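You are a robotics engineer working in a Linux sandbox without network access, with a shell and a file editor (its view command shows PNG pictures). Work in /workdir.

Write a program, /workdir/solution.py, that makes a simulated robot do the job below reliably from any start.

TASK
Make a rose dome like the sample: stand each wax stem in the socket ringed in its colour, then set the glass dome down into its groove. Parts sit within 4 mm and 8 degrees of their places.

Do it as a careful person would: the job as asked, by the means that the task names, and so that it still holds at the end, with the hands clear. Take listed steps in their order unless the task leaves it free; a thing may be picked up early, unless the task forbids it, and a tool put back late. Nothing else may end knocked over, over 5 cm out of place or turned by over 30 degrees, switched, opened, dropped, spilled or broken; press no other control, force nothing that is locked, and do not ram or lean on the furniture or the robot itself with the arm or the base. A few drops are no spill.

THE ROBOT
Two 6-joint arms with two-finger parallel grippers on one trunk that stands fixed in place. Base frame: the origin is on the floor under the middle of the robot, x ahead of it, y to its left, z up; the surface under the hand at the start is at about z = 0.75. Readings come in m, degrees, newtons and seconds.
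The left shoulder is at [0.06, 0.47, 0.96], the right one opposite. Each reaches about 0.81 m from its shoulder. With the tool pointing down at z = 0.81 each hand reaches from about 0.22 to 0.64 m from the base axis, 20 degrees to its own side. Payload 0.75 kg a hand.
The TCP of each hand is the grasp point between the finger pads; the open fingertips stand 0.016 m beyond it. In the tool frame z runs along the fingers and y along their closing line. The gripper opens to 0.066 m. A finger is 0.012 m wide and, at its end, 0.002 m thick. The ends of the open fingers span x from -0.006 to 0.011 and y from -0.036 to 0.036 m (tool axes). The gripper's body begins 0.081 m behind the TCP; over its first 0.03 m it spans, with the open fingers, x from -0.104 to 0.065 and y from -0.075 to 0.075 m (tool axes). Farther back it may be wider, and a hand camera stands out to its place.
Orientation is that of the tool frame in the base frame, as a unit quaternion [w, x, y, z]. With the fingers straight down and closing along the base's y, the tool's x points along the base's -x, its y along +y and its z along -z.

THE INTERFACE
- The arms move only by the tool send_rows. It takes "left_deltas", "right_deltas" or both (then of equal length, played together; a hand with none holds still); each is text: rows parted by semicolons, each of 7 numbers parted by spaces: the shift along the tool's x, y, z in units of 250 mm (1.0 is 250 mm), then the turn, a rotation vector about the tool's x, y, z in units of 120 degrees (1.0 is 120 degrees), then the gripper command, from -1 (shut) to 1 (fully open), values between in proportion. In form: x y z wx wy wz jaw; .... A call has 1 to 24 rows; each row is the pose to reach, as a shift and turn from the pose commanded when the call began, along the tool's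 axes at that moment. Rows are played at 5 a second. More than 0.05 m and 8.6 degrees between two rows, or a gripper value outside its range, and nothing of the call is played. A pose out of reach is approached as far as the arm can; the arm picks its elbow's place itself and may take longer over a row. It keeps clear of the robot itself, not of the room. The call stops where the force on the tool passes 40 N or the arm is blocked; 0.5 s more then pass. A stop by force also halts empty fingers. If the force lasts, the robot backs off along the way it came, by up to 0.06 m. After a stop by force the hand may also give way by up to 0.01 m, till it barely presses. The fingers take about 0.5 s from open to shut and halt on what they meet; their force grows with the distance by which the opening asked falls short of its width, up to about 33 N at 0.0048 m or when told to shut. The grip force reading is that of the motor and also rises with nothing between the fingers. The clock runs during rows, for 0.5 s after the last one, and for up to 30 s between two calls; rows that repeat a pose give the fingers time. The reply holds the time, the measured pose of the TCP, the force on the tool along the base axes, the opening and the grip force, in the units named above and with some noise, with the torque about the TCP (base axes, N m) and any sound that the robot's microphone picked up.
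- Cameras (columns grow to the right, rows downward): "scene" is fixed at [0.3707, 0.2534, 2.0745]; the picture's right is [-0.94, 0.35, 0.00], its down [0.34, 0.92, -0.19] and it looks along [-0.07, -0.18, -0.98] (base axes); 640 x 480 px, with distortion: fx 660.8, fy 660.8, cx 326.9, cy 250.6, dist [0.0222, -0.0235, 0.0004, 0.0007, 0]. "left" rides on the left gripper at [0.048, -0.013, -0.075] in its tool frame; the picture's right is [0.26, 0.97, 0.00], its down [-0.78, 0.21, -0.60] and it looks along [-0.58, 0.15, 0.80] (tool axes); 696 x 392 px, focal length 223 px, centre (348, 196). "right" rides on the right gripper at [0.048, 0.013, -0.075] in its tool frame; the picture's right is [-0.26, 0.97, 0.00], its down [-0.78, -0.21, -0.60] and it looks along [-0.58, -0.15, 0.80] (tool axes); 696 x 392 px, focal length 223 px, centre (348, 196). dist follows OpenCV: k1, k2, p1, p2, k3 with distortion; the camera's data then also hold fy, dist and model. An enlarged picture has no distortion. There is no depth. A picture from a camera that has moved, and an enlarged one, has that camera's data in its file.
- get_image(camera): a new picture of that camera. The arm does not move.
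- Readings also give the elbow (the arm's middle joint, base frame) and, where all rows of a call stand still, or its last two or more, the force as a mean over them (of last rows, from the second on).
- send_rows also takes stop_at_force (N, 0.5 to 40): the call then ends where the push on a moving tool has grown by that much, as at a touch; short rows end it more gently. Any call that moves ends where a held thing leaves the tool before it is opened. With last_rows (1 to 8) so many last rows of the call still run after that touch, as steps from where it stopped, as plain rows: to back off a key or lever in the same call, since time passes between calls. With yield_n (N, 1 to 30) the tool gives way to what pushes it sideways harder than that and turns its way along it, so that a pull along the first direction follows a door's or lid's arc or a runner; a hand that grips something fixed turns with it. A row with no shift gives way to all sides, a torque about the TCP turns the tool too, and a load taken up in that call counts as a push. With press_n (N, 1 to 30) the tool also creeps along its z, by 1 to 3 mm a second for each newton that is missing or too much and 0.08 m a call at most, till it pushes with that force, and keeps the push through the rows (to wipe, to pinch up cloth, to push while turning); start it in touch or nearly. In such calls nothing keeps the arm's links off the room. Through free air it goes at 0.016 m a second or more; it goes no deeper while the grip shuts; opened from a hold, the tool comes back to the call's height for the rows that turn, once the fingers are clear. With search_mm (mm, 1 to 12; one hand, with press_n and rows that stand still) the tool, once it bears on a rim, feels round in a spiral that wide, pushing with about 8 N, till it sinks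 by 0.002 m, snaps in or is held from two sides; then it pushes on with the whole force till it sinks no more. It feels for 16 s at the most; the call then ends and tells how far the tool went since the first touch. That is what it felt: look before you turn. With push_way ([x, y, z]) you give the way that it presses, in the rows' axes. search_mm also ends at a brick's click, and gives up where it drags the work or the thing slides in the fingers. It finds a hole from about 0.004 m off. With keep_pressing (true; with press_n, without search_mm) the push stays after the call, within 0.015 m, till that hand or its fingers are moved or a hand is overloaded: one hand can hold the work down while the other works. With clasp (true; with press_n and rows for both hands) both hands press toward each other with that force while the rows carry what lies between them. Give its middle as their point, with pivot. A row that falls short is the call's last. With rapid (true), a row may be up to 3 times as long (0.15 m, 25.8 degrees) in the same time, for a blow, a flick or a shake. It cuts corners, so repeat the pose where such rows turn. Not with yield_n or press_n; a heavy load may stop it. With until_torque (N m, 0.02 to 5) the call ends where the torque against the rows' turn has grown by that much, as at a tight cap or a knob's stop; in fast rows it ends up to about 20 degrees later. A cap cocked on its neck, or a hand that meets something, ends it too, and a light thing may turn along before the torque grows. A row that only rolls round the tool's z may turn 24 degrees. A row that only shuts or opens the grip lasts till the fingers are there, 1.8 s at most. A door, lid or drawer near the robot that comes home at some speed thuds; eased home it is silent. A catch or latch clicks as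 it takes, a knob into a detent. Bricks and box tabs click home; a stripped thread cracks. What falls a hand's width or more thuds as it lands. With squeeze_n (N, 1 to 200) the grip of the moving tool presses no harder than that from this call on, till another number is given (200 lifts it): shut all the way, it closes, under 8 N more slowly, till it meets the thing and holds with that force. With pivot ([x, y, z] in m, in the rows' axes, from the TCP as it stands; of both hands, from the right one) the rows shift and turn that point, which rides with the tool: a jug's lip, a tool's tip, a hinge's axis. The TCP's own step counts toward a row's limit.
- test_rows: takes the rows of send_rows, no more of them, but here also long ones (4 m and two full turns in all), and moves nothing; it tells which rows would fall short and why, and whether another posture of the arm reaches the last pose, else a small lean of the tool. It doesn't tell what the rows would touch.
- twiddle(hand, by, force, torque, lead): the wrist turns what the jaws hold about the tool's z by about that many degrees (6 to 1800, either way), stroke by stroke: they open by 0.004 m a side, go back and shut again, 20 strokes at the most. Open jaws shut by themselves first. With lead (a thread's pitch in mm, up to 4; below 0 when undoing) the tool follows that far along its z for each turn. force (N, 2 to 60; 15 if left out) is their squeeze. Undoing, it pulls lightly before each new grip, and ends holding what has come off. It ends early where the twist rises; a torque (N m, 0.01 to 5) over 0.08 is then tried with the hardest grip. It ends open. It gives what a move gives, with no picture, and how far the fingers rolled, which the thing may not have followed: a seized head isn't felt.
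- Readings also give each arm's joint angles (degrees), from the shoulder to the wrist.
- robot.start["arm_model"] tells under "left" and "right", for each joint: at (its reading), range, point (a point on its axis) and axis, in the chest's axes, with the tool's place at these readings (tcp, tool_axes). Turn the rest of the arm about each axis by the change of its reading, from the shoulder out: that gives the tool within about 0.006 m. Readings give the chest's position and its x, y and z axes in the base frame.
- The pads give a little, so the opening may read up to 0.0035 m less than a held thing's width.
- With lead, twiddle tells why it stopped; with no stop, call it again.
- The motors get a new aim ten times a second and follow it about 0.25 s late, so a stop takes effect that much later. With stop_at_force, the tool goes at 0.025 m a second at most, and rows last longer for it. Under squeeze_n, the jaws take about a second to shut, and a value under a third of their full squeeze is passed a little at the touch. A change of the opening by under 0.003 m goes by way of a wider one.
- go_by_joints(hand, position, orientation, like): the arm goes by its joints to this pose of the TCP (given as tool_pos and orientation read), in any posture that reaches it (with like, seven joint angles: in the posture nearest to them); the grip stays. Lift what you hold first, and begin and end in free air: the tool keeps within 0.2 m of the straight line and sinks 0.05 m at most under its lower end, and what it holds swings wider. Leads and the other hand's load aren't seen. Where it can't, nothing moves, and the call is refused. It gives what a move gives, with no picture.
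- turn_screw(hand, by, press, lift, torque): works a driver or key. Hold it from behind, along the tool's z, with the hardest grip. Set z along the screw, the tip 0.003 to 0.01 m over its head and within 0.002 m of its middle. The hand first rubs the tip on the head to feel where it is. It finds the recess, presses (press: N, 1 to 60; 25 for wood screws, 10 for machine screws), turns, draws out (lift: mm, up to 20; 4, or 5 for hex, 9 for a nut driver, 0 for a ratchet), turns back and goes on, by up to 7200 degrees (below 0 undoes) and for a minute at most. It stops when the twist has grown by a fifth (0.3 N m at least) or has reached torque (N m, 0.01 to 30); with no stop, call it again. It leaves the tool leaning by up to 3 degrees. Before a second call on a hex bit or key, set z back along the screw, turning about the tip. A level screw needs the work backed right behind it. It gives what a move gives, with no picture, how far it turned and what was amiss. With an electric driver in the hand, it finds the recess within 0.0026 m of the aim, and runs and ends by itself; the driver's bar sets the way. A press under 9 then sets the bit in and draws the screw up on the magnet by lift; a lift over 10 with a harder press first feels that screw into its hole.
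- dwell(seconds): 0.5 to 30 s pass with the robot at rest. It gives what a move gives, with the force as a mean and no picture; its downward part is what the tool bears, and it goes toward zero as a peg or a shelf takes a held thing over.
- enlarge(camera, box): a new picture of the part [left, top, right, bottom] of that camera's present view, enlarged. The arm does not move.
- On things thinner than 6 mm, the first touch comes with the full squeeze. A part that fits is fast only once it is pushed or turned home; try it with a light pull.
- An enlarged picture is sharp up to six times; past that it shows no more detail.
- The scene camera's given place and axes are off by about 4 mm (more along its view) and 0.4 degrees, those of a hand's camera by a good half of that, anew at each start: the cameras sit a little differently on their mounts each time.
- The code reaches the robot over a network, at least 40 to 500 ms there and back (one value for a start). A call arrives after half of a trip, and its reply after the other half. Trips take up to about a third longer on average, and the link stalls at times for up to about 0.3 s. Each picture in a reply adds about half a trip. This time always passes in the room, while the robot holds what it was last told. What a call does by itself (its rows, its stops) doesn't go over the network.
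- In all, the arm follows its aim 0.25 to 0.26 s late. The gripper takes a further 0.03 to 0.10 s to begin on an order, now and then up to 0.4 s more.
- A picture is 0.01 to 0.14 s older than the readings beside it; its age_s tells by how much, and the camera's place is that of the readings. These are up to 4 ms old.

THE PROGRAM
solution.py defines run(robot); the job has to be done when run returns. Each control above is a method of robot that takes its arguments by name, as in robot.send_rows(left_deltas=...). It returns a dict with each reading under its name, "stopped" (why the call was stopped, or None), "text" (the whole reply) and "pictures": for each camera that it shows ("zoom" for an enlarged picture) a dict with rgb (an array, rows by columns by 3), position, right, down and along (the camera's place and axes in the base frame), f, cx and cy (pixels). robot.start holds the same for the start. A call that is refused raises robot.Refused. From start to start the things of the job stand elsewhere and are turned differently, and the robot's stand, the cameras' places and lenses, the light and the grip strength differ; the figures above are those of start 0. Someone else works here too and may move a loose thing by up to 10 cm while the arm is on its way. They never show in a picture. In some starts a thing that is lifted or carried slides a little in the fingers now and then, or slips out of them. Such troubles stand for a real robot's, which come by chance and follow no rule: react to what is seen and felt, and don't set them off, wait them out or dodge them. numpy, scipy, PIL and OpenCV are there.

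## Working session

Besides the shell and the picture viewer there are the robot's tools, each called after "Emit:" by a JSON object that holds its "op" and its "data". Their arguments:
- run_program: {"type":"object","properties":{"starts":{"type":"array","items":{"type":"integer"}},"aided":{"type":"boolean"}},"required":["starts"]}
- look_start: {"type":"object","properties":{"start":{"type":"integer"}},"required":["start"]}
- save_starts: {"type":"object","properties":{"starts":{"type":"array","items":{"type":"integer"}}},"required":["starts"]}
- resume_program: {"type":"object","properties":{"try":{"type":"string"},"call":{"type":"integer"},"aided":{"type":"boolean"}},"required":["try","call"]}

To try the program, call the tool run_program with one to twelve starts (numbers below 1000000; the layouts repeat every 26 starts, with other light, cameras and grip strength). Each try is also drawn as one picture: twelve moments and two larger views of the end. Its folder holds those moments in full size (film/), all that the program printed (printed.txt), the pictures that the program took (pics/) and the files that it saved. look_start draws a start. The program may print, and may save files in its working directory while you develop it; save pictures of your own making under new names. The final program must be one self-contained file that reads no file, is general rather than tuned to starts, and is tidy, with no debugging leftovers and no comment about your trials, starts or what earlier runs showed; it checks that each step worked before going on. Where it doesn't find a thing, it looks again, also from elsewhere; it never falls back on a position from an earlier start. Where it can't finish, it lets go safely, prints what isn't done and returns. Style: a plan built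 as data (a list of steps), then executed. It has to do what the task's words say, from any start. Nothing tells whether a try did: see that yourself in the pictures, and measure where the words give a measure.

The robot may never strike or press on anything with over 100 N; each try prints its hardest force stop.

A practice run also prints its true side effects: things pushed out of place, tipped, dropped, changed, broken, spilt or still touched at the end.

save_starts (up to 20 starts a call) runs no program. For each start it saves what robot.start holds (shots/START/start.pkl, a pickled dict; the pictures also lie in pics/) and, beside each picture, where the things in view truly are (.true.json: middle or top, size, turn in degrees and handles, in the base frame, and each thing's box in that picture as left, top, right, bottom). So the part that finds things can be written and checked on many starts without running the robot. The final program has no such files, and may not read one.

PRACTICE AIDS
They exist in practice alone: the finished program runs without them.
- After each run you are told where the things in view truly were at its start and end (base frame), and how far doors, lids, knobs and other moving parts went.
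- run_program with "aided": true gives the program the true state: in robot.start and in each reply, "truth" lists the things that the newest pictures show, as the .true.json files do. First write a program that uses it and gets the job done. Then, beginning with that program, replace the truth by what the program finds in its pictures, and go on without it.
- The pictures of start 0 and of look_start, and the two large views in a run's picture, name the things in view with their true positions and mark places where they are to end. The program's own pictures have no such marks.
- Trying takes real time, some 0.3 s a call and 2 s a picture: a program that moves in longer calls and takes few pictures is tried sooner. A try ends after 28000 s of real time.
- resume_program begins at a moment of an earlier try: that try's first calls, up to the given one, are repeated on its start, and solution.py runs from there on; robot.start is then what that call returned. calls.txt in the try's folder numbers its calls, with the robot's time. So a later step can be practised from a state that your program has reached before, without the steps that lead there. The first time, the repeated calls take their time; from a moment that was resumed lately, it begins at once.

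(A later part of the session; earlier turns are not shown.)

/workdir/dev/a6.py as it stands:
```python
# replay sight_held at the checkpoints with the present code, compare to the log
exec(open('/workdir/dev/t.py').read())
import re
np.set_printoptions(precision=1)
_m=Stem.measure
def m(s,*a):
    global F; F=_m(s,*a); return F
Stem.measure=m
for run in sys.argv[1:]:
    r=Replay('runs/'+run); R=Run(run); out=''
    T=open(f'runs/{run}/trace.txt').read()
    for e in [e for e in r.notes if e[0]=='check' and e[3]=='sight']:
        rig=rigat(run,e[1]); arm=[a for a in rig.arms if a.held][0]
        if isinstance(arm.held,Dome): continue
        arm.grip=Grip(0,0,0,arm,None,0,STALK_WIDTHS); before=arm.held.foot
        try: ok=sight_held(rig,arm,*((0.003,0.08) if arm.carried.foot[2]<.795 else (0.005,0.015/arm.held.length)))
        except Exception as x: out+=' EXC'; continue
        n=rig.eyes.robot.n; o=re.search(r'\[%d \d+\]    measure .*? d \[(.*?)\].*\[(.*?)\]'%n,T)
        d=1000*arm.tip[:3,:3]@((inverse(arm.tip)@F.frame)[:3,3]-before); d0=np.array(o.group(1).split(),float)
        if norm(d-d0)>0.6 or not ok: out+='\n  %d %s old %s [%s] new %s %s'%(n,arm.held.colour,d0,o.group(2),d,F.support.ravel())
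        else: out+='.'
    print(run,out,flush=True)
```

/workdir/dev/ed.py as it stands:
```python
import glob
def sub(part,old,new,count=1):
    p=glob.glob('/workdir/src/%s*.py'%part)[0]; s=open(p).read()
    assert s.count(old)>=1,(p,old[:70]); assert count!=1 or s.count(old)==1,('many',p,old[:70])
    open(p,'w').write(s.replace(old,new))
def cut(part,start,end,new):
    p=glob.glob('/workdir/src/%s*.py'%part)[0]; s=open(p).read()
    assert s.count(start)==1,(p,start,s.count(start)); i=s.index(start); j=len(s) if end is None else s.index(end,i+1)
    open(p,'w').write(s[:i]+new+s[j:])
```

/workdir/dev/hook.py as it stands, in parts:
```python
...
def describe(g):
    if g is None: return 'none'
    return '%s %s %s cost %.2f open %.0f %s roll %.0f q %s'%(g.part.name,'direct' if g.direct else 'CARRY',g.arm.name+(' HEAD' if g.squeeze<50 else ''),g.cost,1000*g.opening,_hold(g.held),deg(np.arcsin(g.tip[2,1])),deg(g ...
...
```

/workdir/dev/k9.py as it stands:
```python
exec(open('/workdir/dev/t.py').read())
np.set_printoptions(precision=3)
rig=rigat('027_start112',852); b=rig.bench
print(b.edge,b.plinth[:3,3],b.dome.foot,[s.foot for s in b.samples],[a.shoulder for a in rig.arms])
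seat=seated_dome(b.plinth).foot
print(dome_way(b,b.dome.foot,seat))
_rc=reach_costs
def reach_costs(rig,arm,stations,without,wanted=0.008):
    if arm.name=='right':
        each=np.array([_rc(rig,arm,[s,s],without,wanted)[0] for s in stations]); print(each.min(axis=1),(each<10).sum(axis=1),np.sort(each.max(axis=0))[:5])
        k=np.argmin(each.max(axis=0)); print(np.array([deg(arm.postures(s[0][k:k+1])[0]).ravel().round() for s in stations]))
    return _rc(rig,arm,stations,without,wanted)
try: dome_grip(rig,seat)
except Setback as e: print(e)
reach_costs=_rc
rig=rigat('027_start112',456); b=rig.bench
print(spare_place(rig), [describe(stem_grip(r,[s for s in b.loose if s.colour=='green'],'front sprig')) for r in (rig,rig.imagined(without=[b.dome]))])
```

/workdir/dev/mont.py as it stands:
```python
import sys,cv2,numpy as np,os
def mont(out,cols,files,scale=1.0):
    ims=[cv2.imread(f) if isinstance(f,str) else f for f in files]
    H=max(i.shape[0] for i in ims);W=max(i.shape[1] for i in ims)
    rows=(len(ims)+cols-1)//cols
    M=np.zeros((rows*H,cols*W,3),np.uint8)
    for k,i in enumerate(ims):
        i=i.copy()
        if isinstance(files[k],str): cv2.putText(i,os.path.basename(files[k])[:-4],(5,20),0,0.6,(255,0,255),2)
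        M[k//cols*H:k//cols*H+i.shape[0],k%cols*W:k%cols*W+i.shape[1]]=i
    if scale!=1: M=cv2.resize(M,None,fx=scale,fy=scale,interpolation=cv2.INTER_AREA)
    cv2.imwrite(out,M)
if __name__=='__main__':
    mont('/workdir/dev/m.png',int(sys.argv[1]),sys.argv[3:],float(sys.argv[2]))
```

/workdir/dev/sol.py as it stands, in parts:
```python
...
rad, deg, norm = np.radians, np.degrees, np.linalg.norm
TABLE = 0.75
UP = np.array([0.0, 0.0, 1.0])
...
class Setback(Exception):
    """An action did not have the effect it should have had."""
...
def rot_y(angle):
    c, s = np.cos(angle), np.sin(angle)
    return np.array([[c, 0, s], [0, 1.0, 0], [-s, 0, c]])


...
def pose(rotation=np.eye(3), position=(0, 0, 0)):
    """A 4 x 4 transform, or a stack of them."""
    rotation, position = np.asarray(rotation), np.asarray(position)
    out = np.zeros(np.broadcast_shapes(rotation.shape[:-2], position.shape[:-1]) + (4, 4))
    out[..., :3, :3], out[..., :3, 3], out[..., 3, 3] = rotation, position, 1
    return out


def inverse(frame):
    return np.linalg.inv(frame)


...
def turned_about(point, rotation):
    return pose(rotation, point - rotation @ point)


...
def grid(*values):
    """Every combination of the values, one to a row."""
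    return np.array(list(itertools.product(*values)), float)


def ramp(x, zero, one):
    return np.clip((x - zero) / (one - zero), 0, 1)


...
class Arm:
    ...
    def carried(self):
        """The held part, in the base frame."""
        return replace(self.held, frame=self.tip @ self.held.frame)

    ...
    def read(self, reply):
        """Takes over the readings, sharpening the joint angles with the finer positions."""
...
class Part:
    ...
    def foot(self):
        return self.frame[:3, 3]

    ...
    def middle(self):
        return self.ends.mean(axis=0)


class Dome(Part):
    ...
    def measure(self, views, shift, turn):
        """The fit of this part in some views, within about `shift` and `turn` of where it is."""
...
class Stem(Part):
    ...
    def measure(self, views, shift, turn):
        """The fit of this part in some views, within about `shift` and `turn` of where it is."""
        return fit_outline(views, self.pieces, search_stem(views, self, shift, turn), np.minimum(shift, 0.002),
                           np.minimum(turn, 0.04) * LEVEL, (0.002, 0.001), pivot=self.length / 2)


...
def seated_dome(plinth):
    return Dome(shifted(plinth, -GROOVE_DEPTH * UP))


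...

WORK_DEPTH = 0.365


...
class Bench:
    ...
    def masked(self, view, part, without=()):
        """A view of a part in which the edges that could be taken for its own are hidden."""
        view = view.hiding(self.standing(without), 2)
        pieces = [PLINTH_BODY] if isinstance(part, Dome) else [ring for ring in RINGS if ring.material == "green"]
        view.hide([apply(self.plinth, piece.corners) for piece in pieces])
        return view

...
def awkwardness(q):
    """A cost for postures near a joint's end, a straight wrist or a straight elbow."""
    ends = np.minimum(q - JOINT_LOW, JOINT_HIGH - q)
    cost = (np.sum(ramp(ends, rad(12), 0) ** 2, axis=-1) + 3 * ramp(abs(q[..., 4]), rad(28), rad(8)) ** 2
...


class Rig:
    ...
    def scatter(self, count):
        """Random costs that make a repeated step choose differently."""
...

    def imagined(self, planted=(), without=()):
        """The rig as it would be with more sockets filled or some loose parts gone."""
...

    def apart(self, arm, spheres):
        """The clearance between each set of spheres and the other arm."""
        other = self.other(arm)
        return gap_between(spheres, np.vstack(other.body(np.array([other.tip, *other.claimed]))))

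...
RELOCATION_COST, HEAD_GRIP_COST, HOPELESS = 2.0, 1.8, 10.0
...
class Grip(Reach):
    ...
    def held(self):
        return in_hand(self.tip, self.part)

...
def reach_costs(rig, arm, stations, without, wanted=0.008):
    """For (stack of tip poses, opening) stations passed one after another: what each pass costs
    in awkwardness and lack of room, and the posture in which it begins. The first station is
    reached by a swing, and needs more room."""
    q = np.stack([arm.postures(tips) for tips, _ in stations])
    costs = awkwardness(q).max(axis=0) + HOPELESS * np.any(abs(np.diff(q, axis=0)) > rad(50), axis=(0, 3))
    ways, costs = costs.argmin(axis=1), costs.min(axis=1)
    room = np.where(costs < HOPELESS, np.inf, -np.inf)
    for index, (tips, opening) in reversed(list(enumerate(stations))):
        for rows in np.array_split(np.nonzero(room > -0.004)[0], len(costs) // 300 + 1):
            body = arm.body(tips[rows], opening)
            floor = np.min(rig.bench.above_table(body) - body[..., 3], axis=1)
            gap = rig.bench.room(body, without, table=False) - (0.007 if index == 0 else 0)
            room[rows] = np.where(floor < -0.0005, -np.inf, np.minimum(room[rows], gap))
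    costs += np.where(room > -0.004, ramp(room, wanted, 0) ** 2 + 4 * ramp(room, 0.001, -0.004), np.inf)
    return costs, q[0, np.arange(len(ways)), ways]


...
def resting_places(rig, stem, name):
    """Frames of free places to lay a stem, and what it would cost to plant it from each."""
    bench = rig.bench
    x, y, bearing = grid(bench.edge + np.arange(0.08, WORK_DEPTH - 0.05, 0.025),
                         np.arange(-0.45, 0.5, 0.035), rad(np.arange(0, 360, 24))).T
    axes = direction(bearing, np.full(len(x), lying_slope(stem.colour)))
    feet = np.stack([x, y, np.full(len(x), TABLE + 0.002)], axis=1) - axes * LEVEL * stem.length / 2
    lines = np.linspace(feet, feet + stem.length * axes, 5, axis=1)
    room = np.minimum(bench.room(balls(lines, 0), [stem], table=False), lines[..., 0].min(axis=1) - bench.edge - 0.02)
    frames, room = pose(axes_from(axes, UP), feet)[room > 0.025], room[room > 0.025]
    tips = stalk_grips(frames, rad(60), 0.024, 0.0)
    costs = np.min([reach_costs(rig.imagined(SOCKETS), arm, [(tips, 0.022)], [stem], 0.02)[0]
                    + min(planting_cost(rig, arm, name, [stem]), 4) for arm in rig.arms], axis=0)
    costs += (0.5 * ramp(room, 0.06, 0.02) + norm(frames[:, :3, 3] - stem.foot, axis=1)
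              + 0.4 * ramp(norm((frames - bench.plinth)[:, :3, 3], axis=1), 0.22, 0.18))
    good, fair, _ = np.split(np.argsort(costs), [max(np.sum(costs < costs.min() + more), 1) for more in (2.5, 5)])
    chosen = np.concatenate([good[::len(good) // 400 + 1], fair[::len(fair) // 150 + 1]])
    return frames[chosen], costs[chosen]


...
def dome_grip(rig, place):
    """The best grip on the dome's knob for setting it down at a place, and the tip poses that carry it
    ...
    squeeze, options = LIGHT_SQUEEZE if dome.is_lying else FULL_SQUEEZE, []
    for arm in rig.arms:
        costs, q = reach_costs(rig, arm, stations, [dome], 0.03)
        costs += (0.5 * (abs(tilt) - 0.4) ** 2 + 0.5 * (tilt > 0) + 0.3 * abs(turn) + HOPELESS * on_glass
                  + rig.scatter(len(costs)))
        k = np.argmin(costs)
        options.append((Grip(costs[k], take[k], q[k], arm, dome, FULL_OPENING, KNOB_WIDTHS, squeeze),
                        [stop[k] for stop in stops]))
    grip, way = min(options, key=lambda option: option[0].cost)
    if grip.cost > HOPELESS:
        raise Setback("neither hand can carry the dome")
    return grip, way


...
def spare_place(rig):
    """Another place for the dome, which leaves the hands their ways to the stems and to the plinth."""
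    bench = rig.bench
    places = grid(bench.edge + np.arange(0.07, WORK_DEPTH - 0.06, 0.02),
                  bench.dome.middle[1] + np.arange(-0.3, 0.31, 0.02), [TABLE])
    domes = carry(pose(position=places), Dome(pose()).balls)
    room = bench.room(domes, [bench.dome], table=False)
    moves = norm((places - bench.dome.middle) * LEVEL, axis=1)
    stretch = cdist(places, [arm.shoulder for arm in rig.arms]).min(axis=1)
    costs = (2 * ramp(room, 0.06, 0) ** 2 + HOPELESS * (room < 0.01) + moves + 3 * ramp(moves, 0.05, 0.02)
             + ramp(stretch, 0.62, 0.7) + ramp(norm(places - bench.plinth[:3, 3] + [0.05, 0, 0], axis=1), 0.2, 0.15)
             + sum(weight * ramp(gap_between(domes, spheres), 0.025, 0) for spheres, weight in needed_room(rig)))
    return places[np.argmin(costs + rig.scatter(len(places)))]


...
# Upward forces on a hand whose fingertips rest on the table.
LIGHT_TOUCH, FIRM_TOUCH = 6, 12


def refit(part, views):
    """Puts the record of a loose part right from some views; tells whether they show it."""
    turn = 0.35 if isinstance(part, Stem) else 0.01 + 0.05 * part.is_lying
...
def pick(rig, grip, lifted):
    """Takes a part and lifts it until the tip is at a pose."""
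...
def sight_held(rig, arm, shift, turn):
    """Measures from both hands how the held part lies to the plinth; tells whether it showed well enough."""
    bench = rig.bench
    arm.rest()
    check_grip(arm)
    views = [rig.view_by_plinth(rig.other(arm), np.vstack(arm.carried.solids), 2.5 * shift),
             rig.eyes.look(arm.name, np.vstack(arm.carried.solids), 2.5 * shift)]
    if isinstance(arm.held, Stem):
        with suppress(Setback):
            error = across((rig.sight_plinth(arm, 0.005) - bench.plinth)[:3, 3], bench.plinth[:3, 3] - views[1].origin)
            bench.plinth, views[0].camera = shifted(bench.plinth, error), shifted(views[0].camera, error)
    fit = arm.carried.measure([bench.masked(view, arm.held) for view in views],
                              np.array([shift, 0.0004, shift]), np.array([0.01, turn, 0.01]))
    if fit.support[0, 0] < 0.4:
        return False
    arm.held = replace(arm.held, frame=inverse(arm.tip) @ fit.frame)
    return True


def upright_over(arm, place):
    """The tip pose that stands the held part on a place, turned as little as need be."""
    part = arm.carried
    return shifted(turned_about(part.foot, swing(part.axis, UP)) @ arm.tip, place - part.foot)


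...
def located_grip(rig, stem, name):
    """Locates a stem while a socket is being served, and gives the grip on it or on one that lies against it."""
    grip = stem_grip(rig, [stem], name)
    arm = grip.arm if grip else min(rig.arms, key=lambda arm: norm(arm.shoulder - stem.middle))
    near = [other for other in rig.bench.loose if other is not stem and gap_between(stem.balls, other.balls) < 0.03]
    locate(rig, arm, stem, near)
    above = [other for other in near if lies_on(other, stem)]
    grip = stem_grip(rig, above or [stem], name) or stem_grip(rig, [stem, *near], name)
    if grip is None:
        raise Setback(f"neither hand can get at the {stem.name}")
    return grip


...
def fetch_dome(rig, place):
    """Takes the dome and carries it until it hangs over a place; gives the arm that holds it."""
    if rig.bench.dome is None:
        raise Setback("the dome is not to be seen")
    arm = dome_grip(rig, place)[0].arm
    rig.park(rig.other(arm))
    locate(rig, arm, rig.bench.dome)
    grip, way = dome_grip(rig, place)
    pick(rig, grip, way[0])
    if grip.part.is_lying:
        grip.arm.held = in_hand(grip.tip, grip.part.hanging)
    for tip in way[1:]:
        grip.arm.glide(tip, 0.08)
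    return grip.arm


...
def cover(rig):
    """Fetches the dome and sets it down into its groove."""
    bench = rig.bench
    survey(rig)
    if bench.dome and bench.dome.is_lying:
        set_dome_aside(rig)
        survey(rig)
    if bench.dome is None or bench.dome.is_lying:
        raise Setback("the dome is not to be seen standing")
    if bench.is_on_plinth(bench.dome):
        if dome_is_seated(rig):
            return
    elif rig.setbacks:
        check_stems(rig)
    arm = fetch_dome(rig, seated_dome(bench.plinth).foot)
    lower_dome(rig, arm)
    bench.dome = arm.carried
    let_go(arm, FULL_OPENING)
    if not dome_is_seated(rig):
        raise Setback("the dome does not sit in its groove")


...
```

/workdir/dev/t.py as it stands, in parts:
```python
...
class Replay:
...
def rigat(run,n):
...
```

View /workdir/dev/m.png

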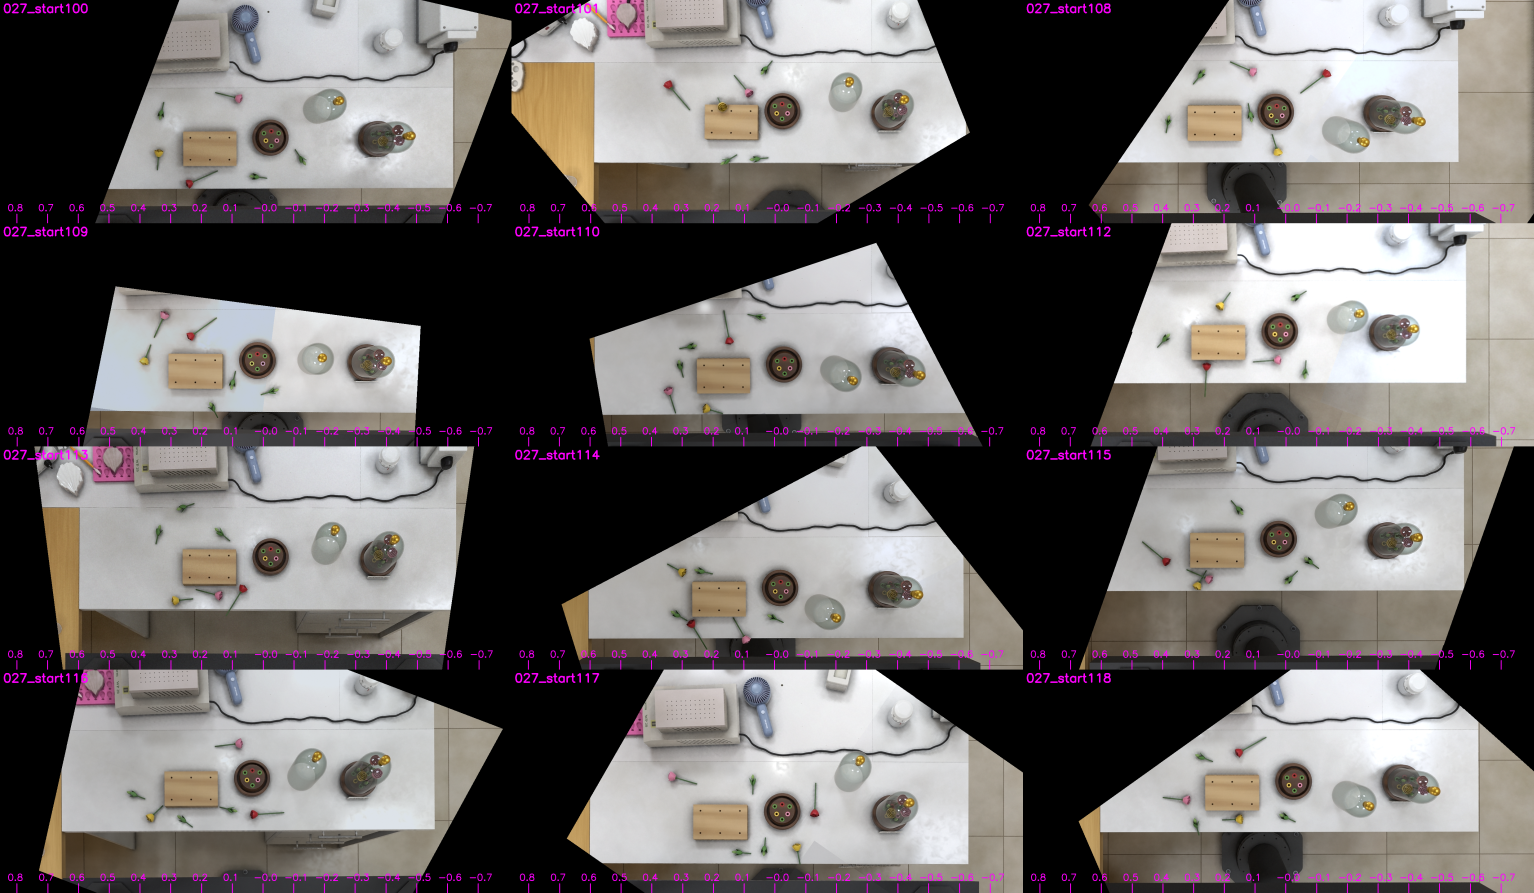

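```bash
cd /workdir; python3 - <<'E'
exec(open('dev/ed.py').read())
sub('50','WORK_DEPTH = 0.365\n','''# The strip of the table that is free for work: its depth from the near edge, and its range of y.
WORK_DEPTH, WORK_SPAN = 0.365, (-0.45, 0.5)
''')
sub('70','np.arange(-0.45, 0.5, 0.035)','np.arange(*WORK_SPAN, 0.035)')
sub('70','''    costs = awkwardness(q).max(axis=0) + HOPELESS * np.any(abs(np.diff(q, axis=0)) > rad(50), axis=(0, 3))
''','''    flips = np.any(abs(np.diff(q[..., 3:], axis=0)) > rad(50), axis=(0, 3))
    costs = awkwardness(q).max(axis=0) + HOPELESS * flips
''')
sub('70','''    grip, way = min(options, key=lambda option: option[0].cost)
    if grip.cost > HOPELESS:
        raise Setback("neither hand can carry the dome")
    return grip, way
''','''    return min(options, key=lambda option: option[0].cost)


def can_cover_from(rig, place):
    """Whether a dome that stands at a place could be carried to the plinth."""
    later = rig.imagined(without=rig.bench.loose)
    later.bench.dome = Dome(pose(position=place))
    return dome_grip(later, seated_dome(rig.bench.plinth).foot)[0].cost < HOPELESS
''')
sub('70','''    places = grid(bench.edge + np.arange(0.07, WORK_DEPTH - 0.06, 0.02),
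                  bench.dome.middle[1] + np.arange(-0.3, 0.31, 0.02), [TABLE])
''','''    places = grid(bench.edge + np.arange(0.07, WORK_DEPTH - 0.06, 0.02), np.arange(*WORK_SPAN, 0.02), [TABLE])
''')
sub('70','''    return places[np.argmin(costs + rig.scatter(len(places)))]
''','''    for place in places[np.argsort(costs + rig.scatter(len(places)))[np.arange(8) ** 2]]:
        if dome_grip(rig, place)[0].cost < HOPELESS and can_cover_from(rig, place):
            return place
    raise Setback("there is no other place for the dome")
''')
sub('80','''    grip, way = dome_grip(rig, place)
    pick(rig, grip, way[0])
''','''    grip, way = dome_grip(rig, place)
    if grip.cost > HOPELESS:
        raise Setback("neither hand can carry the dome")
    pick(rig, grip, way[0])
''')
sub('80','''    if bench.dome and bench.dome.is_lying:
''','''    if bench.dome and (bench.dome.is_lying or not can_cover_from(rig, bench.dome.foot)):
''')
cut('80','''    fit = arm.carried.measure([bench.masked''','\n\ndef upright_over','''    views = [bench.masked(view, arm.held) for view in views]
    for swivel in SWIVELS if isinstance(arm.held, Stem) else [0]:
        guess = replace(arm.held, frame=arm.tip @ turned_about(-0.004 * UP, rot_y(swivel)) @ arm.held.frame)
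        fit = guess.measure(views, np.array([shift, 0.0004, shift]), np.array([0.01, turn, 0.01]))
        if fit.support[0, 0] > (0.7 if swivel else 0.4):
            arm.held = replace(arm.held, frame=inverse(arm.tip) @ fit.frame)
            return True
    return False
''')
sub('80','''LIGHT_TOUCH, FIRM_TOUCH = 6, 12
''','''LIGHT_TOUCH, FIRM_TOUCH = 6, 12

# Angles by which a stem may have turned between the fingers, the likeliest first.
SWIVELS = rad(sorted(range(-75, 76, 15), key=abs))
''')
E
grep -c "sighted True" runs/02[27]*/trace.txt | awk -F: '{s+=$2} END {print s}'; grep -B1 "sighted False" runs/02[127]*/trace.txt | cut -c1-170
export OMP_NUM_THREADS=1; (python3 dev/a6.py 027_start{100,109,110,112} > /tmp/o1 2>&1 & python3 dev/a6.py 027_start{117,108,114,116} > /tmp/o2 2>&1; wait); cat /tmp/o1 /tmp/o2; python3 dev/k9.py | tail -2
```

```text
393
runs/021_start28/trace.txt-[638 1137]    measure yellow stem d [ 1.6 -2.6 -1.2] 3.3 z 36.7 [0.  0.8 0.9 0. ]
runs/021_start28/trace.txt:[638 1137]   sighted False lean 53 place 18.8 bite 3.3 y 0.2 foot [0.5 0.3 9.7] tilt [-0.1  0. ]
--
runs/021_start30/trace.txt-[302 494]    measure red stem d [ 6.3 -0.4 -0.4] 4.3 z 38.7 [0.3 0.5 0.9 0.5]
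runs/021_start30/trace.txt:[302 494]   sighted False lean 67 place 58.7 bite 4.0 y 0.2 foot [-1.4  1.1 10.5] tilt [0.2 0.2]
--
runs/021_start34/trace.txt-[602 1087]    measure yellow stem d [0.1 0.5 0.9] 1.1 z 37.7 [0.1 0.6 0.5 0. ]
runs/021_start34/trace.txt:[602 1087]   sighted False lean 56 place 15.2 bite 4.4 y 1.2 foot [-1.   0.2  9. ] tilt [ 0.2 -0.3]
--
runs/021_start34/trace.txt-[615 1103]    measure yellow stem d [-0.7  1.9  1.2] 1.1 z 40.4 [0.4 0.5 0.6 0. ]
runs/021_start34/trace.txt:[615 1103]   sighted False lean 56 place 15.2 bite 4.4 y 1.2 foot [ 0.1 -0.1 11.1] tilt [-0.1 -0. ]
--
runs/021_start35/trace.txt-[539 841]    measure yellow stem d [ 1.4 -3.7 -2.3] 4.3 z 35.2 [0.  1.  0.7 0. ]
runs/021_start35/trace.txt:[539 841]   sighted False lean 51 place 21.0 bite 4.2 y 0.3 foot [-0.3 -0.7  9.6] tilt [-0.3  0.1]
--
runs/021_start37/trace.txt-[300 462]    measure red stem d [ 3.7  0.2 -0.2] 2.5 z 37.9 [0.3 0.5 0.9 0.2]
runs/021_start37/trace.txt:[300 462]   sighted False lean 55 place 57.9 bite 5.9 y 0.1 foot [-0.2 -0.  10.1] tilt [ 0.1 -0.1]
--
runs/021_start46/trace.txt-[555 1008]    measure yellow stem d [-0.7  2.5 -1.6] 2.4 z 35.5 [0.1 0.8 0.  0. ]
runs/021_start46/trace.txt:[555 1008]   sighted False lean 54 place 18.5 bite 4.0 y 0.6 foot [ 0.  -0.3  9.4] tilt [-0.1 -0.2]
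--
runs/021_start49/trace.txt-[629 1163]    measure yellow stem d [ 2.3 -6.9 -0.6] 6.6 z 36.9 [0.  1.  0.7 0. ]
runs/021_start49/trace.txt:[629 1163]   sighted False lean 53 place 20.3 bite 3.9 y 0.8 foot [0.1 0.3 9.6] tilt [0.1 0.1]
--
runs/022_start27/trace.txt-[661 1157]    measure yellow stem d [-0.3  3.4 -1.5] 1.2 z 36.2 [0.  0.9 0.2 0. ]
runs/022_start27/trace.txt:[661 1157]   sighted False lean 54 place 16.9 bite 1.4 y 0.5 foot [ 0.4 -0.1  9.4] tilt [-0.  -0.3]
--
runs/022_start32/trace.txt-[301 556]    measure red stem d [ 4.6  0.6 -2.2] 3.6 z 36.6 [0.2 0.9 1.  0.7]
runs/022_start32/trace.txt:[301 556]   sighted False lean 54 place 57.5 bite 4.8 y 0.2 foot [ 0.9 -1.6 10.9] tilt [-0.1  0. ]
--
runs/022_start32/trace.txt-[526 968]    measure yellow stem d [-1.2  3.1 -0.5] 2.4 z 36.9 [0.4 0.6 0.  0. ]
runs/022_start32/trace.txt:[526 968]   sighted False lean 53 place 19.0 bite 0.6 y 1.1 foot [ 1.3 -0.2  9.4] tilt [-0.2 -0.1]
--
runs/022_start38/trace.txt-[566 965]    measure yellow stem d [-0.5  1.2  1.4] 1.5 z 38.6 [0.1 0.6 0.6 0. ]
runs/022_start38/trace.txt:[566 965]   sighted False lean 56 place 18.2 bite 2.6 y 0.2 foot [0.2 0.4 9.5] tilt [-0.  -0.2]
--
runs/022_start39/trace.txt-[721 1236]    measure yellow stem d [ 0.7 -1.6 -1.1] 2.5 z 36.3 [0.  0.6 0.9 0. ]
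runs/022_start39/trace.txt:[721 1236]   sighted False lean 54 place 18.9 bite 3.1 y 0.3 foot [0.1 0.5 9.6] tilt [-0.1 -0.5]
--
runs/022_start40/trace.txt-[357 566]    measure green stem d [ 3.8 -0.5 -2.9] 3.3 z 36.9 [0.1 1.  0.7 0. ]
runs/022_start40/trace.txt:[357 566]   sighted False lean 68 place 14.9 bite 3.4 y 0.4 foot [-0.9  4.7 11.3] tilt [ 0.1 -0. ]
--
runs/022_start40/trace.txt-[461 722]    measure red stem d [0.  0.1 2.1] 0.0 z 43.0 [0.4 0.3 0.9 0. ]
runs/022_start40/trace.txt:[461 722]   sighted False lean 54 place 57.0 bite 5.2 y 0.5 foot [ 2.1 -3.9 12.3] tilt [-0. -0.]
--
runs/022_start40/trace.txt-[706 1091]    measure yellow stem d [ 2.9 -5.2  0. ] 6.2 z 38.1 [0.  0.7 0.6 0. ]
runs/022_start40/trace.txt:[706 1091]   sighted False lean 53 place 18.7 bite 2.0 y -0.1 foot [-0.1 -0.3  9.5] tilt [ 0.1 -0. ]
--
runs/022_start44/trace.txt-[571 1210]    measure yellow stem d [ 0.4  2.2 -0.9] 2.4 z 38.2 [0.2 0.9 0.1 0. ]
runs/022_start44/trace.txt:[571 1210]   sighted False lean 59 place 24.9 bite 2.8 y 1.1 foot [ 0.   0.2 11.2] tilt [-0.4 -0. ]
--
runs/022_start48/trace.txt-[333 527]    measure red stem d [ 2.5  0.7 -2. ] 1.8 z 36.9 [0.3 0.5 1.  0.8]
runs/022_start48/trace.txt:[333 527]   sighted False lean 62 place 58.1 bite 3.5 y 0.7 foot [ 0.1 -1.2 11.5] tilt [-0.1  0.1]
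--
runs/022_start48/trace.txt-[645 1022]    measure yellow stem d [ 1.3 -2.  -0.8] 2.4 z 37.0 [0.  0.8 0.8 0. ]
runs/022_start48/trace.txt:[645 1022]   sighted False lean 53 place 19.2 bite 3.9 y 0.6 foot [ 0.3  0.2 10. ] tilt [-0.2  0. ]
--
runs/022_start57/trace.txt-[591 904]    measure yellow stem d [ 1.  -1.9  0.9] 2.5 z 38.2 [0.  0.6 0.4 0. ]
runs/022_start57/trace.txt:[591 904]   sighted False lean 54 place 16.8 bite 0.5 y 0.4 foot [0.6 0.5 9.6] tilt [-0.1 -0.2]
--
runs/022_start71/trace.txt-[381 593]    measure red stem d [ 4.  -0.2 -1.1] 2.8 z 36.8 [0.2 0.3 0.9 0. ]
runs/022_start71/trace.txt:[381 593]   sighted False lean 55 place 59.0 bite 5.6 y -0.3 foot [0.5 0.4 9.6] tilt [ 0.  -0.1]
--
runs/022_start73/trace.txt-[657 1084]    measure yellow stem d [-0.5  0.5 -0.1] 0.3 z 36.8 [0.  0.5 0.9 0. ]
runs/022_start73/trace.txt:[657 1084]   sighted False lean 54 place 18.1 bite 2.7 y 0.2 foot [0.3 0.5 9.4] tilt [ 0.3 -0.2]
--
runs/027_start100/trace.txt-[362 568]    measure pink stem d [-18.5  17.5  -5.4] 22.0 z 48.4 [0.1 0.  0.5 0. ]
runs/027_start100/trace.txt:[362 568]   sighted False lean 72 place 37.1 bite 5.4 y 0.0 foot [-25.6  23.7  25.9] tilt [-0.1 -0.4]
--
runs/027_start100/trace.txt-[373 594]    measure pink stem d [-5.7  5.9 -8.6] 0.3 z 43.8 [0.  0.  0.6 0. ]
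runs/027_start100/trace.txt:[373 594]   sighted False lean 72 place 37.1 bite 5.4 y 0.0 foot [-25.9  24.2  24.7] tilt [ 0.  -0.5]
--
runs/027_start100/trace.txt-[386 622]    measure pink stem d [-3.8  4.6 -6.4] 0.3 z 45.5 [0.  0.  0.6 0. ]
runs/027_start100/trace.txt:[386 622]   sighted False lean 72 place 37.1 bite 5.4 y 0.0 foot [-26.   24.3  24. ] tilt [ 0.  -0.5]
--
runs/027_start101/trace.txt-[596 896]    measure yellow stem d [ 0.2 -0.7 -0.4] 0.7 z 37.4 [0.2 0.6 0.6 0. ]
runs/027_start101/trace.txt:[596 896]   sighted False lean 53 place 18.8 bite 2.9 y -0.0 foot [0.9 0.8 9.9] tilt [-0.2 -0.2]
--
runs/027_start108/trace.txt-[634 1118]    measure yellow stem d [ 2.4 -3.8  5.6] 5.6 z 42.8 [0.  0.3 0.6 0. ]
runs/027_start108/trace.txt:[634 1118]   sighted False lean 52 place 18.0 bite 3.1 y 0.4 foot [-0.2  0.6  9.6] tilt [ 0.2 -0.2]
--
runs/027_start109/trace.txt-[470 789]    measure pink stem d [-13.   11.7  -6.6] 13.7 z 47.7 [0.1 0.1 0.1 0. ]
runs/027_start109/trace.txt:[470 789]   sighted False lean 72 place 30.6 bite 4.8 y 0.0 foot [-25.2  23.6  26.3] tilt [ 0.2 -0.4]
--
runs/027_start109/trace.txt-[480 813]    measure pink stem d [-16.   15.2  -5.8] 23.2 z 47.1 [0.2 0.  0.2 0. ]
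runs/027_start109/trace.txt:[480 813]   sighted False lean 72 place 30.6 bite 4.8 y 0.0 foot [-25.6  24.   25.1] tilt [ 0.2 -0.6]
--
runs/027_start109/trace.txt-[492 840]    measure pink stem d [-5.1  5.3 -6.9] 5.3 z 45.4 [0.  0.  0.6 0. ]
runs/027_start109/trace.txt:[492 840]   sighted False lean 72 place 30.6 bite 4.8 y 0.0 foot [-25.9  23.9  24.7] tilt [ 0.3 -0.7]
--
runs/027_start113/trace.txt-[543 1017]    measure yellow stem d [ 0.6 -1.1 -0.3] 0.8 z 36.5 [0.2 1.  0.  0. ]
runs/027_start113/trace.txt:[543 1017]   sighted False lean 54 place 19.9 bite 3.6 y 0.2 foot [-1.2  1.6  9.2] tilt [ 0.2 -0.3]
--
runs/027_start114/trace.txt-[570 849]    measure yellow stem d [ 0.4 -0.8 -0.5] 0.4 z 38.5 [0.  1.  0.6 0. ]
runs/027_start114/trace.txt:[570 849]   sighted False lean 53 place 19.2 bite 3.5 y -0.0 foot [ 0.2 -0.3 11.2] tilt [-0.   0.1]
--
runs/027_start117/trace.txt-[444 796]    measure pink stem d [-4.6 -9.2 -0.8] 7.0 z 37.2 [0.  1.  1.  0.5]
runs/027_start117/trace.txt:[444 796]   sighted False lean 54 place 45.2 bite 4.4 y 0.1 foot [0.3 0.5 9.9] tilt [-0.3  0.1]
027_start100 ......
  362 pink old [-18.5  17.5  -5.4] [0.1 0.  0.5 0. ] new [-14.7  15.4   9.7] [1.  1.  1.  0.8]
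  373 pink old [-5.7  5.9 -8.6] [0.  0.  0.6 0. ] new [-14.4  14.6  10.7] [0.9 0.8 0.9 0.6]
  386 pink old [-3.8  4.6 -6.4] [0.  0.  0.6 0. ] new [-25.3  24.6  32.8] [0.  0.6 0.  0.8].......
027_start109 .......
  470 pink old [-13.   11.7  -6.6] [0.1 0.1 0.1 0. ] new [-11.3  12.    8.7] [0.8 1.  0.4 1. ]
  480 pink old [-16.   15.2  -5.8] [0.2 0.  0.2 0. ] new [-11.   12.5   7.8] [1.  1.  0.4 1. ]
  492 pink old [-5.1  5.3 -6.9] [0.  0.  0.6 0. ] new [-10.7  11.3   8.9] [0.7 0.7 0.2 0.5]........
027_start110 .............
027_start112 ..............
027_start117 .......
  444 pink old [-4.6 -9.2 -0.8] [0.  1.  1.  0.5] new [26.1 38.  43.4] [0. 0. 0. 0.].....
027_start108 ..............
  634 yellow old [ 2.4 -3.8  5.6] [0.  0.3 0.6 0. ] new [-8.  10.5  5.7] [0.  0.  0.8 0. ]
027_start114 ...........
  570 yellow old [ 0.4 -0.8 -0.5] [0.  1.  0.6 0. ] new [-8.8 12.5  6.2] [0.  0.  0.6 0. ]
027_start116 ............
 [  60.   38.   51.  -47.   56. -126.   60.   38.   51.  133.  -53.   54.]
 [  60.   44.   66.  -62.   42. -104.   60.   44.   66.  118.  -40.   76.]]Traceback (most recent call last):
  File "/workdir/dev/k9.py", line 17, in <module>
    print(spare_place(rig), [describe(stem_grip(r,[s for s in b.loose if s.colour=='green'],'front sprig')) for r in (rig,rig.imagined(without=[b.dome]))])
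          ~~~~~~~~~~~^^^^^
  File "<string>", line 1836, in spare_place
Setback: there is no other place for the dome
```

```bash
cd /workdir; python3 - <<'E'
exec(open('dev/ed.py').read())
sub('80','''        if fit.support[0, 0] > (0.7 if swivel else 0.4):
''','''        if fit.support[0].min() > 0.6 if swivel else fit.support[0, 0] > 0.4:
''')
sub('70','''    stretch = cdist(places, [arm.shoulder for arm in rig.arms]).min(axis=1)
''','''    stretch = norm(places - rig.nearer_arm(bench.dome.middle).shoulder, axis=1)
''')
sub('70','''ramp(stretch, 0.62, 0.7) + ramp(''','''4 * ramp(stretch, 0.62, 0.8) + ramp(''')
sub('60','''    def apart(self, arm, spheres):''','''    def nearer_arm(self, point):
        return min(self.arms, key=lambda arm: norm(arm.shoulder - point))

    def apart(self, arm, spheres):''')
sub('80','''min(rig.arms, key=lambda arm: norm(arm.shoulder - stem.middle))''','''rig.nearer_arm(stem.middle)''')
E
grep -c SET_DOME_ASIDE runs/02[127]*/trace.txt | grep -v ":0"
cat > dev/k9.py <<'E'
exec(open('/workdir/dev/t.py').read())
import time
np.set_printoptions(precision=3)
for run in sys.argv[1:]:
    r=Replay('runs/'+run)
    for e in [e for e in r.notes if e[0]=='check' and e[3]=='set_dome_aside']:
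        rig=rigat(run,e[1]); b=rig.bench; t=time.time()
        if b.dome.is_lying: continue
        after=[f[2]['bench']['dome'] for f in r.notes if f[0]=='check' and f[1]>e[1] and f[3]=='locate'][1]
        try: p=spare_place(rig)
        except Setback as x: p=x
        print(run,e[1],'from',b.dome.foot[:2],'was',after[:2,3],'now',p,'plinth',b.plinth[:2,3],'%.0fs'%(time.time()-t),flush=True)
    for e in [e for e in r.notes if e[0]=='check' and e[3]=='cover'][:1]:
        rig=rigat(run,e[1]); b=rig.bench
        print('   cover',can_cover_from(rig,b.dome.foot),describe(dome_grip(rig,seated_dome(b.plinth).foot)[0]))
E
export OMP_NUM_THREADS=1; python3 dev/k9.py $(grep -l SET_DOME_ASIDE runs/02[127]*/trace.txt | cut -d/ -f2)
```

```text
runs/021_start34/trace.txt:1
runs/021_start39/trace.txt:2
runs/027_start112/trace.txt:1
021_start34 179 from [ 0.535 -0.175] was [ 0.621 -0.396] now [ 0.599 -0.45   0.75 ] plinth [0.499 0.028] 13s
   cover True dome direct right cost 0.07 open 66 lean -45 place 157.0 bite 11.0 y 0.0 roll 0 q [-7 29 77 45 64 88]
021_start39 639 from [ 0.482 -0.18 ] was [ 0.479 -0.181] now [ 0.298 -0.21   0.75 ] plinth [ 0.394 -0.004] 11s
021_start39 701 from [ 0.479 -0.181] was [ 0.441 -0.182] now [ 0.318 -0.19   0.75 ] plinth [ 0.394 -0.004] 10s
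027_start112 456 from [ 0.54 -0.18] was [ 0.406 -0.483] now [ 0.604 -0.45   0.75 ] plinth [0.5   0.023] 5s
   cover True dome direct right cost 0.11 open 66 lean -45 place 157.0 bite 11.0 y 0.0 roll 0 q [-29   5 115  42  79  54]
```

```bash
cd /workdir; cat runs/026_start101/printed.txt runs/026_start108/printed.txt; python3 - <<'E'
for r in 101,108:
    L=[l.split() for l in open(f'runs/026_start{r}/calls.txt')]
    s=''
    for l in L[100:]:
        n=int(l[0]); c={'go_by_joints':'G','dwell':'.','enlarge':'e','send_rows':'r'}[l[3]]
        if n%50==0: s+='\n%d %ss '%(n,l[1])
        s+=c
        if len(l)>4: s+='<'+' '.join(l[4:])+'>'
    print(r,s)
E
```

```text
Setback while trying to stand the front sprig in its socket: the left arm was stopped (left hand): the force on the tool passed its limit at 40 N (the readings are from after the stop); the commanded pose is now the measured one.
Setback while trying to stand the front sprig in its socket: the left arm was stopped (left hand): the force on the tool passed its limit at 40 N (the readings are from after the stop); the commanded pose is now the measured one.
The rose dome is finished.
Setback while trying to stand the pink rose in its socket: the left arm was stopped (left hand): the force on the tool passed its limit at 40 N (the readings are from after the stop); the commanded pose is now the measured one.
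The rose dome is finished.
101 ..eeee..eeeeGG.eG.erG.errrrrrrrGGGGGG..e.e.e.er..
150 219.9s e.e.e.errrrr.r.e.eGGGGrGG..eeeeGG.eGGG.erG.errrrrr
200 291.2s GGGGGGG..e.e.e.er..e.e.e.errrrrr.r.e.eGGGGGrG..eee
250 359.9s eG.eGGGG.erGGGG.errrrrrGGGGGGGG..e.e.e.er..e.e.e.e
300 453.4s rrrrr.r.e.eGGGGrGGG..eeeeGG.eGGGG.erGGGG.errrrrGGG
350 549.4s GGG..e.e.e.er..e.e.e.errrrr.r.e.eGGGGGrGGGG..eeeeG
400 618.0s G.eG.erGGG.errrrrG..GGG..GGGGGrrr.rGGr..eeeeGG.eGG
450 687.2s GG.erGGG.errrrrrGGGGGGGGGG..e.e.e.er..e.e.e.errrrr
500 761.2s .r.e.eGGGGGrGGGG..eeeeGG.eG.erG.errrrrGGGGGGGGGG..
550 849.1s e.e.e.er..e.e.e.errrrr..e.e.e.errrrrr.r.e.eGGGrGG.
600 905.3s .eeeeGG.e.eGGGG.e.eGG..eeeeG.eGGGG.erGGG.errrrrrrG
650 972.5s GG..e.e.err..e.e.er..e.e.er..e.e.errrr.rGGGG.e.eGG
700 1031.8s GG.e.e..GGGG
108 GGGG.eGGGG..eeee..eeeeGG.eGGG.erG.errrrrrGGGGGGGG
150 267.7s GG..e.e.e.er..e.e.e.errrrrr.r.e.eGGrGGG..eeeeGG.eG
200 357.0s G.erGGGGG.errrrrrrGGGGGG..e.e.e.er..e.e.e.errrrrr.
250 438.4s r.e.eGGGGrGG..eeeeGG.eGGG.erG.errrrrGGGGGG..e.e.e.
300 539.5s er..e.e.e.errrrrrrr.r.e.eGGGGGGGGr..eeeeGG.eG.erG.
350 625.8s errrrrG..GGGGGGGrrr.rGGr..eeeeG..eeeeGGG.eGGG.erGG
400 711.9s G.errrrrGGGGGGGGGGG..e.e.e.er..e.e.e.errrrrrrr.r.e
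450 793.7s .eGGGGrGGGGG..eeeeGG.eGGG.erGGG.errrrrrGGGGGGGGGG.
500 887.8s .e.e.e.er..e.e.e.errrrrrrr.r.e.eGGrGGGGG..eeeeGG.e
550 963.6s GGGG.erGGGG.errrrrGGGGGGGGG..e.e.e.er..e.e.e.errrr
600 1048.6s r.r.e.eGGGGGrGGGGG..eeeeGG.e.eGGGG.e.eGG..eeeeGG.e
650 1124.5s G.erGGG.errrrrrrrGGGG..e.e.er..e.e.er..e.e.er..e.e
700 1200.1s .errrrrrr.rGGGGGGG.e.eGGGGGG.e.e..GGGG
```

```bash
cd /workdir; sed -n '408,426p' runs/026_start101/calls.txt | tr '\n' ';'; echo; sed -n '348,362p' runs/026_start108/calls.txt | tr '\n' ';'; cat > solution.py <<'E'
def run(robot):
    s = robot.start
    print({k: v for k, v in s.items() if k.startswith("left") or k in ("stopped", "t")})
    robot.get_image(camera="scene")
    robot.get_image(camera="left")
    robot.get_image(camera="right")
E
```

```text
408 630.1 s go_by_joints;409 631.0 s go_by_joints;410 632.2 s dwell;411 632.3 s enlarge;412 634.2 s send_rows;413 635.8 s send_rows;414 637.2 s send_rows;415 639.0 s send_rows;416 640.8 s send_rows;417 643.7 s go_by_joints;418 644.8 s dwell;419 646.0 s dwell;420 646.8 s go_by_joints;421 647.6 s go_by_joints;422 649.8 s go_by_joints;423 650.9 s dwell;424 652.0 s dwell;425 652.8 s go_by_joints;426 653.6 s go_by_joints;
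348 624.1 s go_by_joints;349 625.4 s dwell;350 625.8 s enlarge;351 628.0 s send_rows;352 629.8 s send_rows;353 631.8 s send_rows;354 633.1 s send_rows;355 635.0 s send_rows;356 636.7 s go_by_joints;357 638.0 s dwell;358 639.3 s dwell;359 640.2 s go_by_joints;360 641.3 s go_by_joints;361 643.4 s go_by_joints;362 645.8 s go_by_joints;
```

Emit:
{"op": "resume_program", "data": {"try": "026_start108", "call": 356, "aided": true}}

```text
start 108: the program ran to its end; ended at 626 s after 3 calls; force stops 0; side effects: rd pink is still touched; picture: runs/028_start108/film.png
truly, at the start (base frame, m): yellow wax rose stem middle [0.388, 0.029, 0.759], turned -78.0 degrees; pink wax rose stem middle [0.636, 0.133, 0.759], turned -24.0 degrees; red wax rose stem middle [0.589, -0.098, 0.759], turned 39.0 degrees; green leaf sprig middle [0.491, 0.112, 0.756], turned 105.0 degrees; green leaf sprig middle [0.605, 0.273, 0.756], turned -124.0 degrees; green leaf sprig middle [0.455, 0.374, 0.756], turned -11.0 degrees; glass dome middle [0.433, -0.171, 0.833], turned -41.0 degrees; drying block middle [0.46, 0.225, 0.762], turned -90.0 degrees; finished sample middle [0.489, -0.315, 0.838], turned -90.0 degrees; walnut plinth middle [0.495, 0.03, 0.764], turned -90.0 degrees; warming plate cord middle [0.699, -0.19, 0.757]
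truly, at the end (base frame, m): yellow wax rose stem middle [0.388, 0.029, 0.759], turned -78.0 degrees; pink wax rose stem middle [0.638, 0.131, 1.107], turned 71.0 degrees; red wax rose stem middle [0.513, 0.031, 0.817], turned 94.0 degrees; green leaf sprig middle [0.508, 0.051, 0.791], turned -82.0 degrees; green leaf sprig middle [0.605, 0.273, 0.756], turned -124.0 degrees; green leaf sprig middle [0.51, 0.005, 0.791], turned -57.0 degrees; glass dome middle [0.433, -0.171, 0.833], turned -41.0 degrees; fan button middle [0.804, 0.091, 0.779], slid to -0.0 (shut 0.0, open 0.002); walnut plinth middle [0.495, 0.03, 0.764], turned -90.0 degrees; warming plate middle [0.788, 0.313, 0.804], turned -88.0 degrees; blue hand fan middle [0.825, 0.097, 0.768], turned -74.0 degrees; drying block middle [0.46, 0.225, 0.762], turned -90.0 degrees; fan rotor middle [0.873, 0.111, 0.768], turned to 0.0 degrees (shut 0.0, open 360.0)
truly, parts that move: fan button slides from 0 (shut) to 2 (open) mm: -0 at the start, -0 to -0 on the way, -0 at the end; fan rotor turns from 0 (shut) to 360 (open) degrees: 0 at the start, 0 to 0 on the way, 0 at the end; dial turns from 0 (shut) to 355 (open) degrees: 0 at the start, 0 to 0 on the way, 0 at the end; sprung tweezer leaf turns from 0 (shut) to 6 (open) degrees: -0 at the start, -0 to -0 on the way, -0 at the end; top drawer unit drawer slides from 0 (shut) to 535 (open) mm: 0 at the start, 0 to 0 on the way, 0 at the end; wick case lid turns from 0 (shut) to 125 (open) degrees: -0 at the start, -0 to -0 on the way, -0 at the end
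{'stopped': None, 't': 624.2, 'left_tool_pos': [0.6282, 0.1299, 1.118], 'left_orientation': [0.326, 0.816, 0.402, 0.257], 'left_ft_force': [8.4, -5.2, 2.3], 'left_wrist_torque': [-0.05, 0.06, 0.0], 'left_opening': 0.0027, 'left_finger_force': 31.5, 'left_joint angles': [32.5, 35.6, 0.0, 39.0, -6.4, 56.7, -94.1], 'left_elbow': [0.2479, 0.35, 1.1691]}
```

Emit:
{"op": "resume_program", "data": {"try": "026_start101", "call": 417, "aided": true}}

```text
start 101: the program ran to its end; ended at 645 s after 3 calls; force stops 0; side effects: rd sprig2 is still touched; picture: runs/029_start101/film.png
truly, at the start (base frame, m): yellow wax rose stem middle [0.52, 0.179, 0.773], turned 113.0 degrees; pink wax rose stem middle [0.581, 0.111, 0.759], turned -48.0 degrees; red wax rose stem middle [0.545, 0.321, 0.759], turned 131.0 degrees; green leaf sprig middle [0.344, 0.057, 0.756], turned 13.0 degrees; green leaf sprig middle [0.341, 0.156, 0.758], turned 30.0 degrees; green leaf sprig middle [0.638, 0.031, 0.756], turned -132.0 degrees; glass dome middle [0.543, -0.217, 0.833], turned -125.0 degrees; walnut plinth middle [0.495, -0.02, 0.764], turned -90.0 degrees; drying block middle [0.459, 0.143, 0.762], turned -90.0 degrees; finished sample middle [0.489, -0.365, 0.838], turned -90.0 degrees; warming plate cord middle [0.699, -0.24, 0.757]
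truly, at the end (base frame, m): yellow wax rose stem middle [0.52, 0.179, 0.773], turned 113.0 degrees; pink wax rose stem middle [0.485, -0.036, 0.806], turned 58.0 degrees; red wax rose stem middle [0.513, -0.018, 0.817], turned 108.0 degrees; green leaf sprig middle [0.508, 0.003, 0.791], turned -70.0 degrees; green leaf sprig middle [0.507, -0.044, 0.791], turned -109.0 degrees; green leaf sprig middle [0.65, 0.022, 0.993], turned -122.0 degrees; glass dome middle [0.543, -0.217, 0.833], turned -125.0 degrees; fan button middle [0.804, 0.041, 0.779], slid to -0.0 (shut 0.0, open 0.002); walnut plinth middle [0.494, -0.019, 0.764], turned -89.0 degrees; blue hand fan middle [0.825, 0.047, 0.768], turned -74.0 degrees; drying block middle [0.459, 0.143, 0.762], turned -90.0 degrees; fan rotor middle [0.873, 0.061, 0.768], turned to 0.0 degrees (shut 0.0, open 360.0); warming plate middle [0.788, 0.263, 0.804], turned -88.0 degrees; warming plate cord middle [0.699, -0.24, 0.757]; tall rosebud mould middle [1.012, 0.146, 0.78], turned -90.0 degrees; wax chunk middle [1.033, -0.027, 0.797], turned -27.0 degrees
truly, parts that move: fan button slides from 0 (shut) to 2 (open) mm: -0 at the start, -0 to -0 on the way, -0 at the end; fan rotor turns from 0 (shut) to 360 (open) degrees: 0 at the start, 0 to 0 on the way, 0 at the end; dial turns from 0 (shut) to 355 (open) degrees: 0 at the start, 0 to 0 on the way, 0 at the end; top drawer unit drawer slides from 0 (shut) to 535 (open) mm: 0 at the start, 0 to 0 on the way, 0 at the end; sprung tweezer leaf turns from 0 (shut) to 6 (open) degrees: -0 at the start, -0 to -0 on the way, -0 at the end; hot plate knob turns from 0 (shut) to 240 (open) degrees: 0 at the start, 0 to 0 on the way, 0 at the end
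{'stopped': None, 't': 644.0, 'left_tool_pos': [0.6378, 0.0313, 1.0007], 'left_orientation': [0.456, 0.257, 0.838, -0.158], 'left_ft_force': [10.0, -8.2, -0.3], 'left_wrist_torque': [-0.02, 0.1, 0.0], 'left_opening': 0.0194, 'left_finger_force': 6.4, 'left_joint angles': [37.5, 46.0, 0.0, 47.4, -2.2, 28.9, 4.6], 'left_elbow': [0.264, 0.314, 1.1259]}
```

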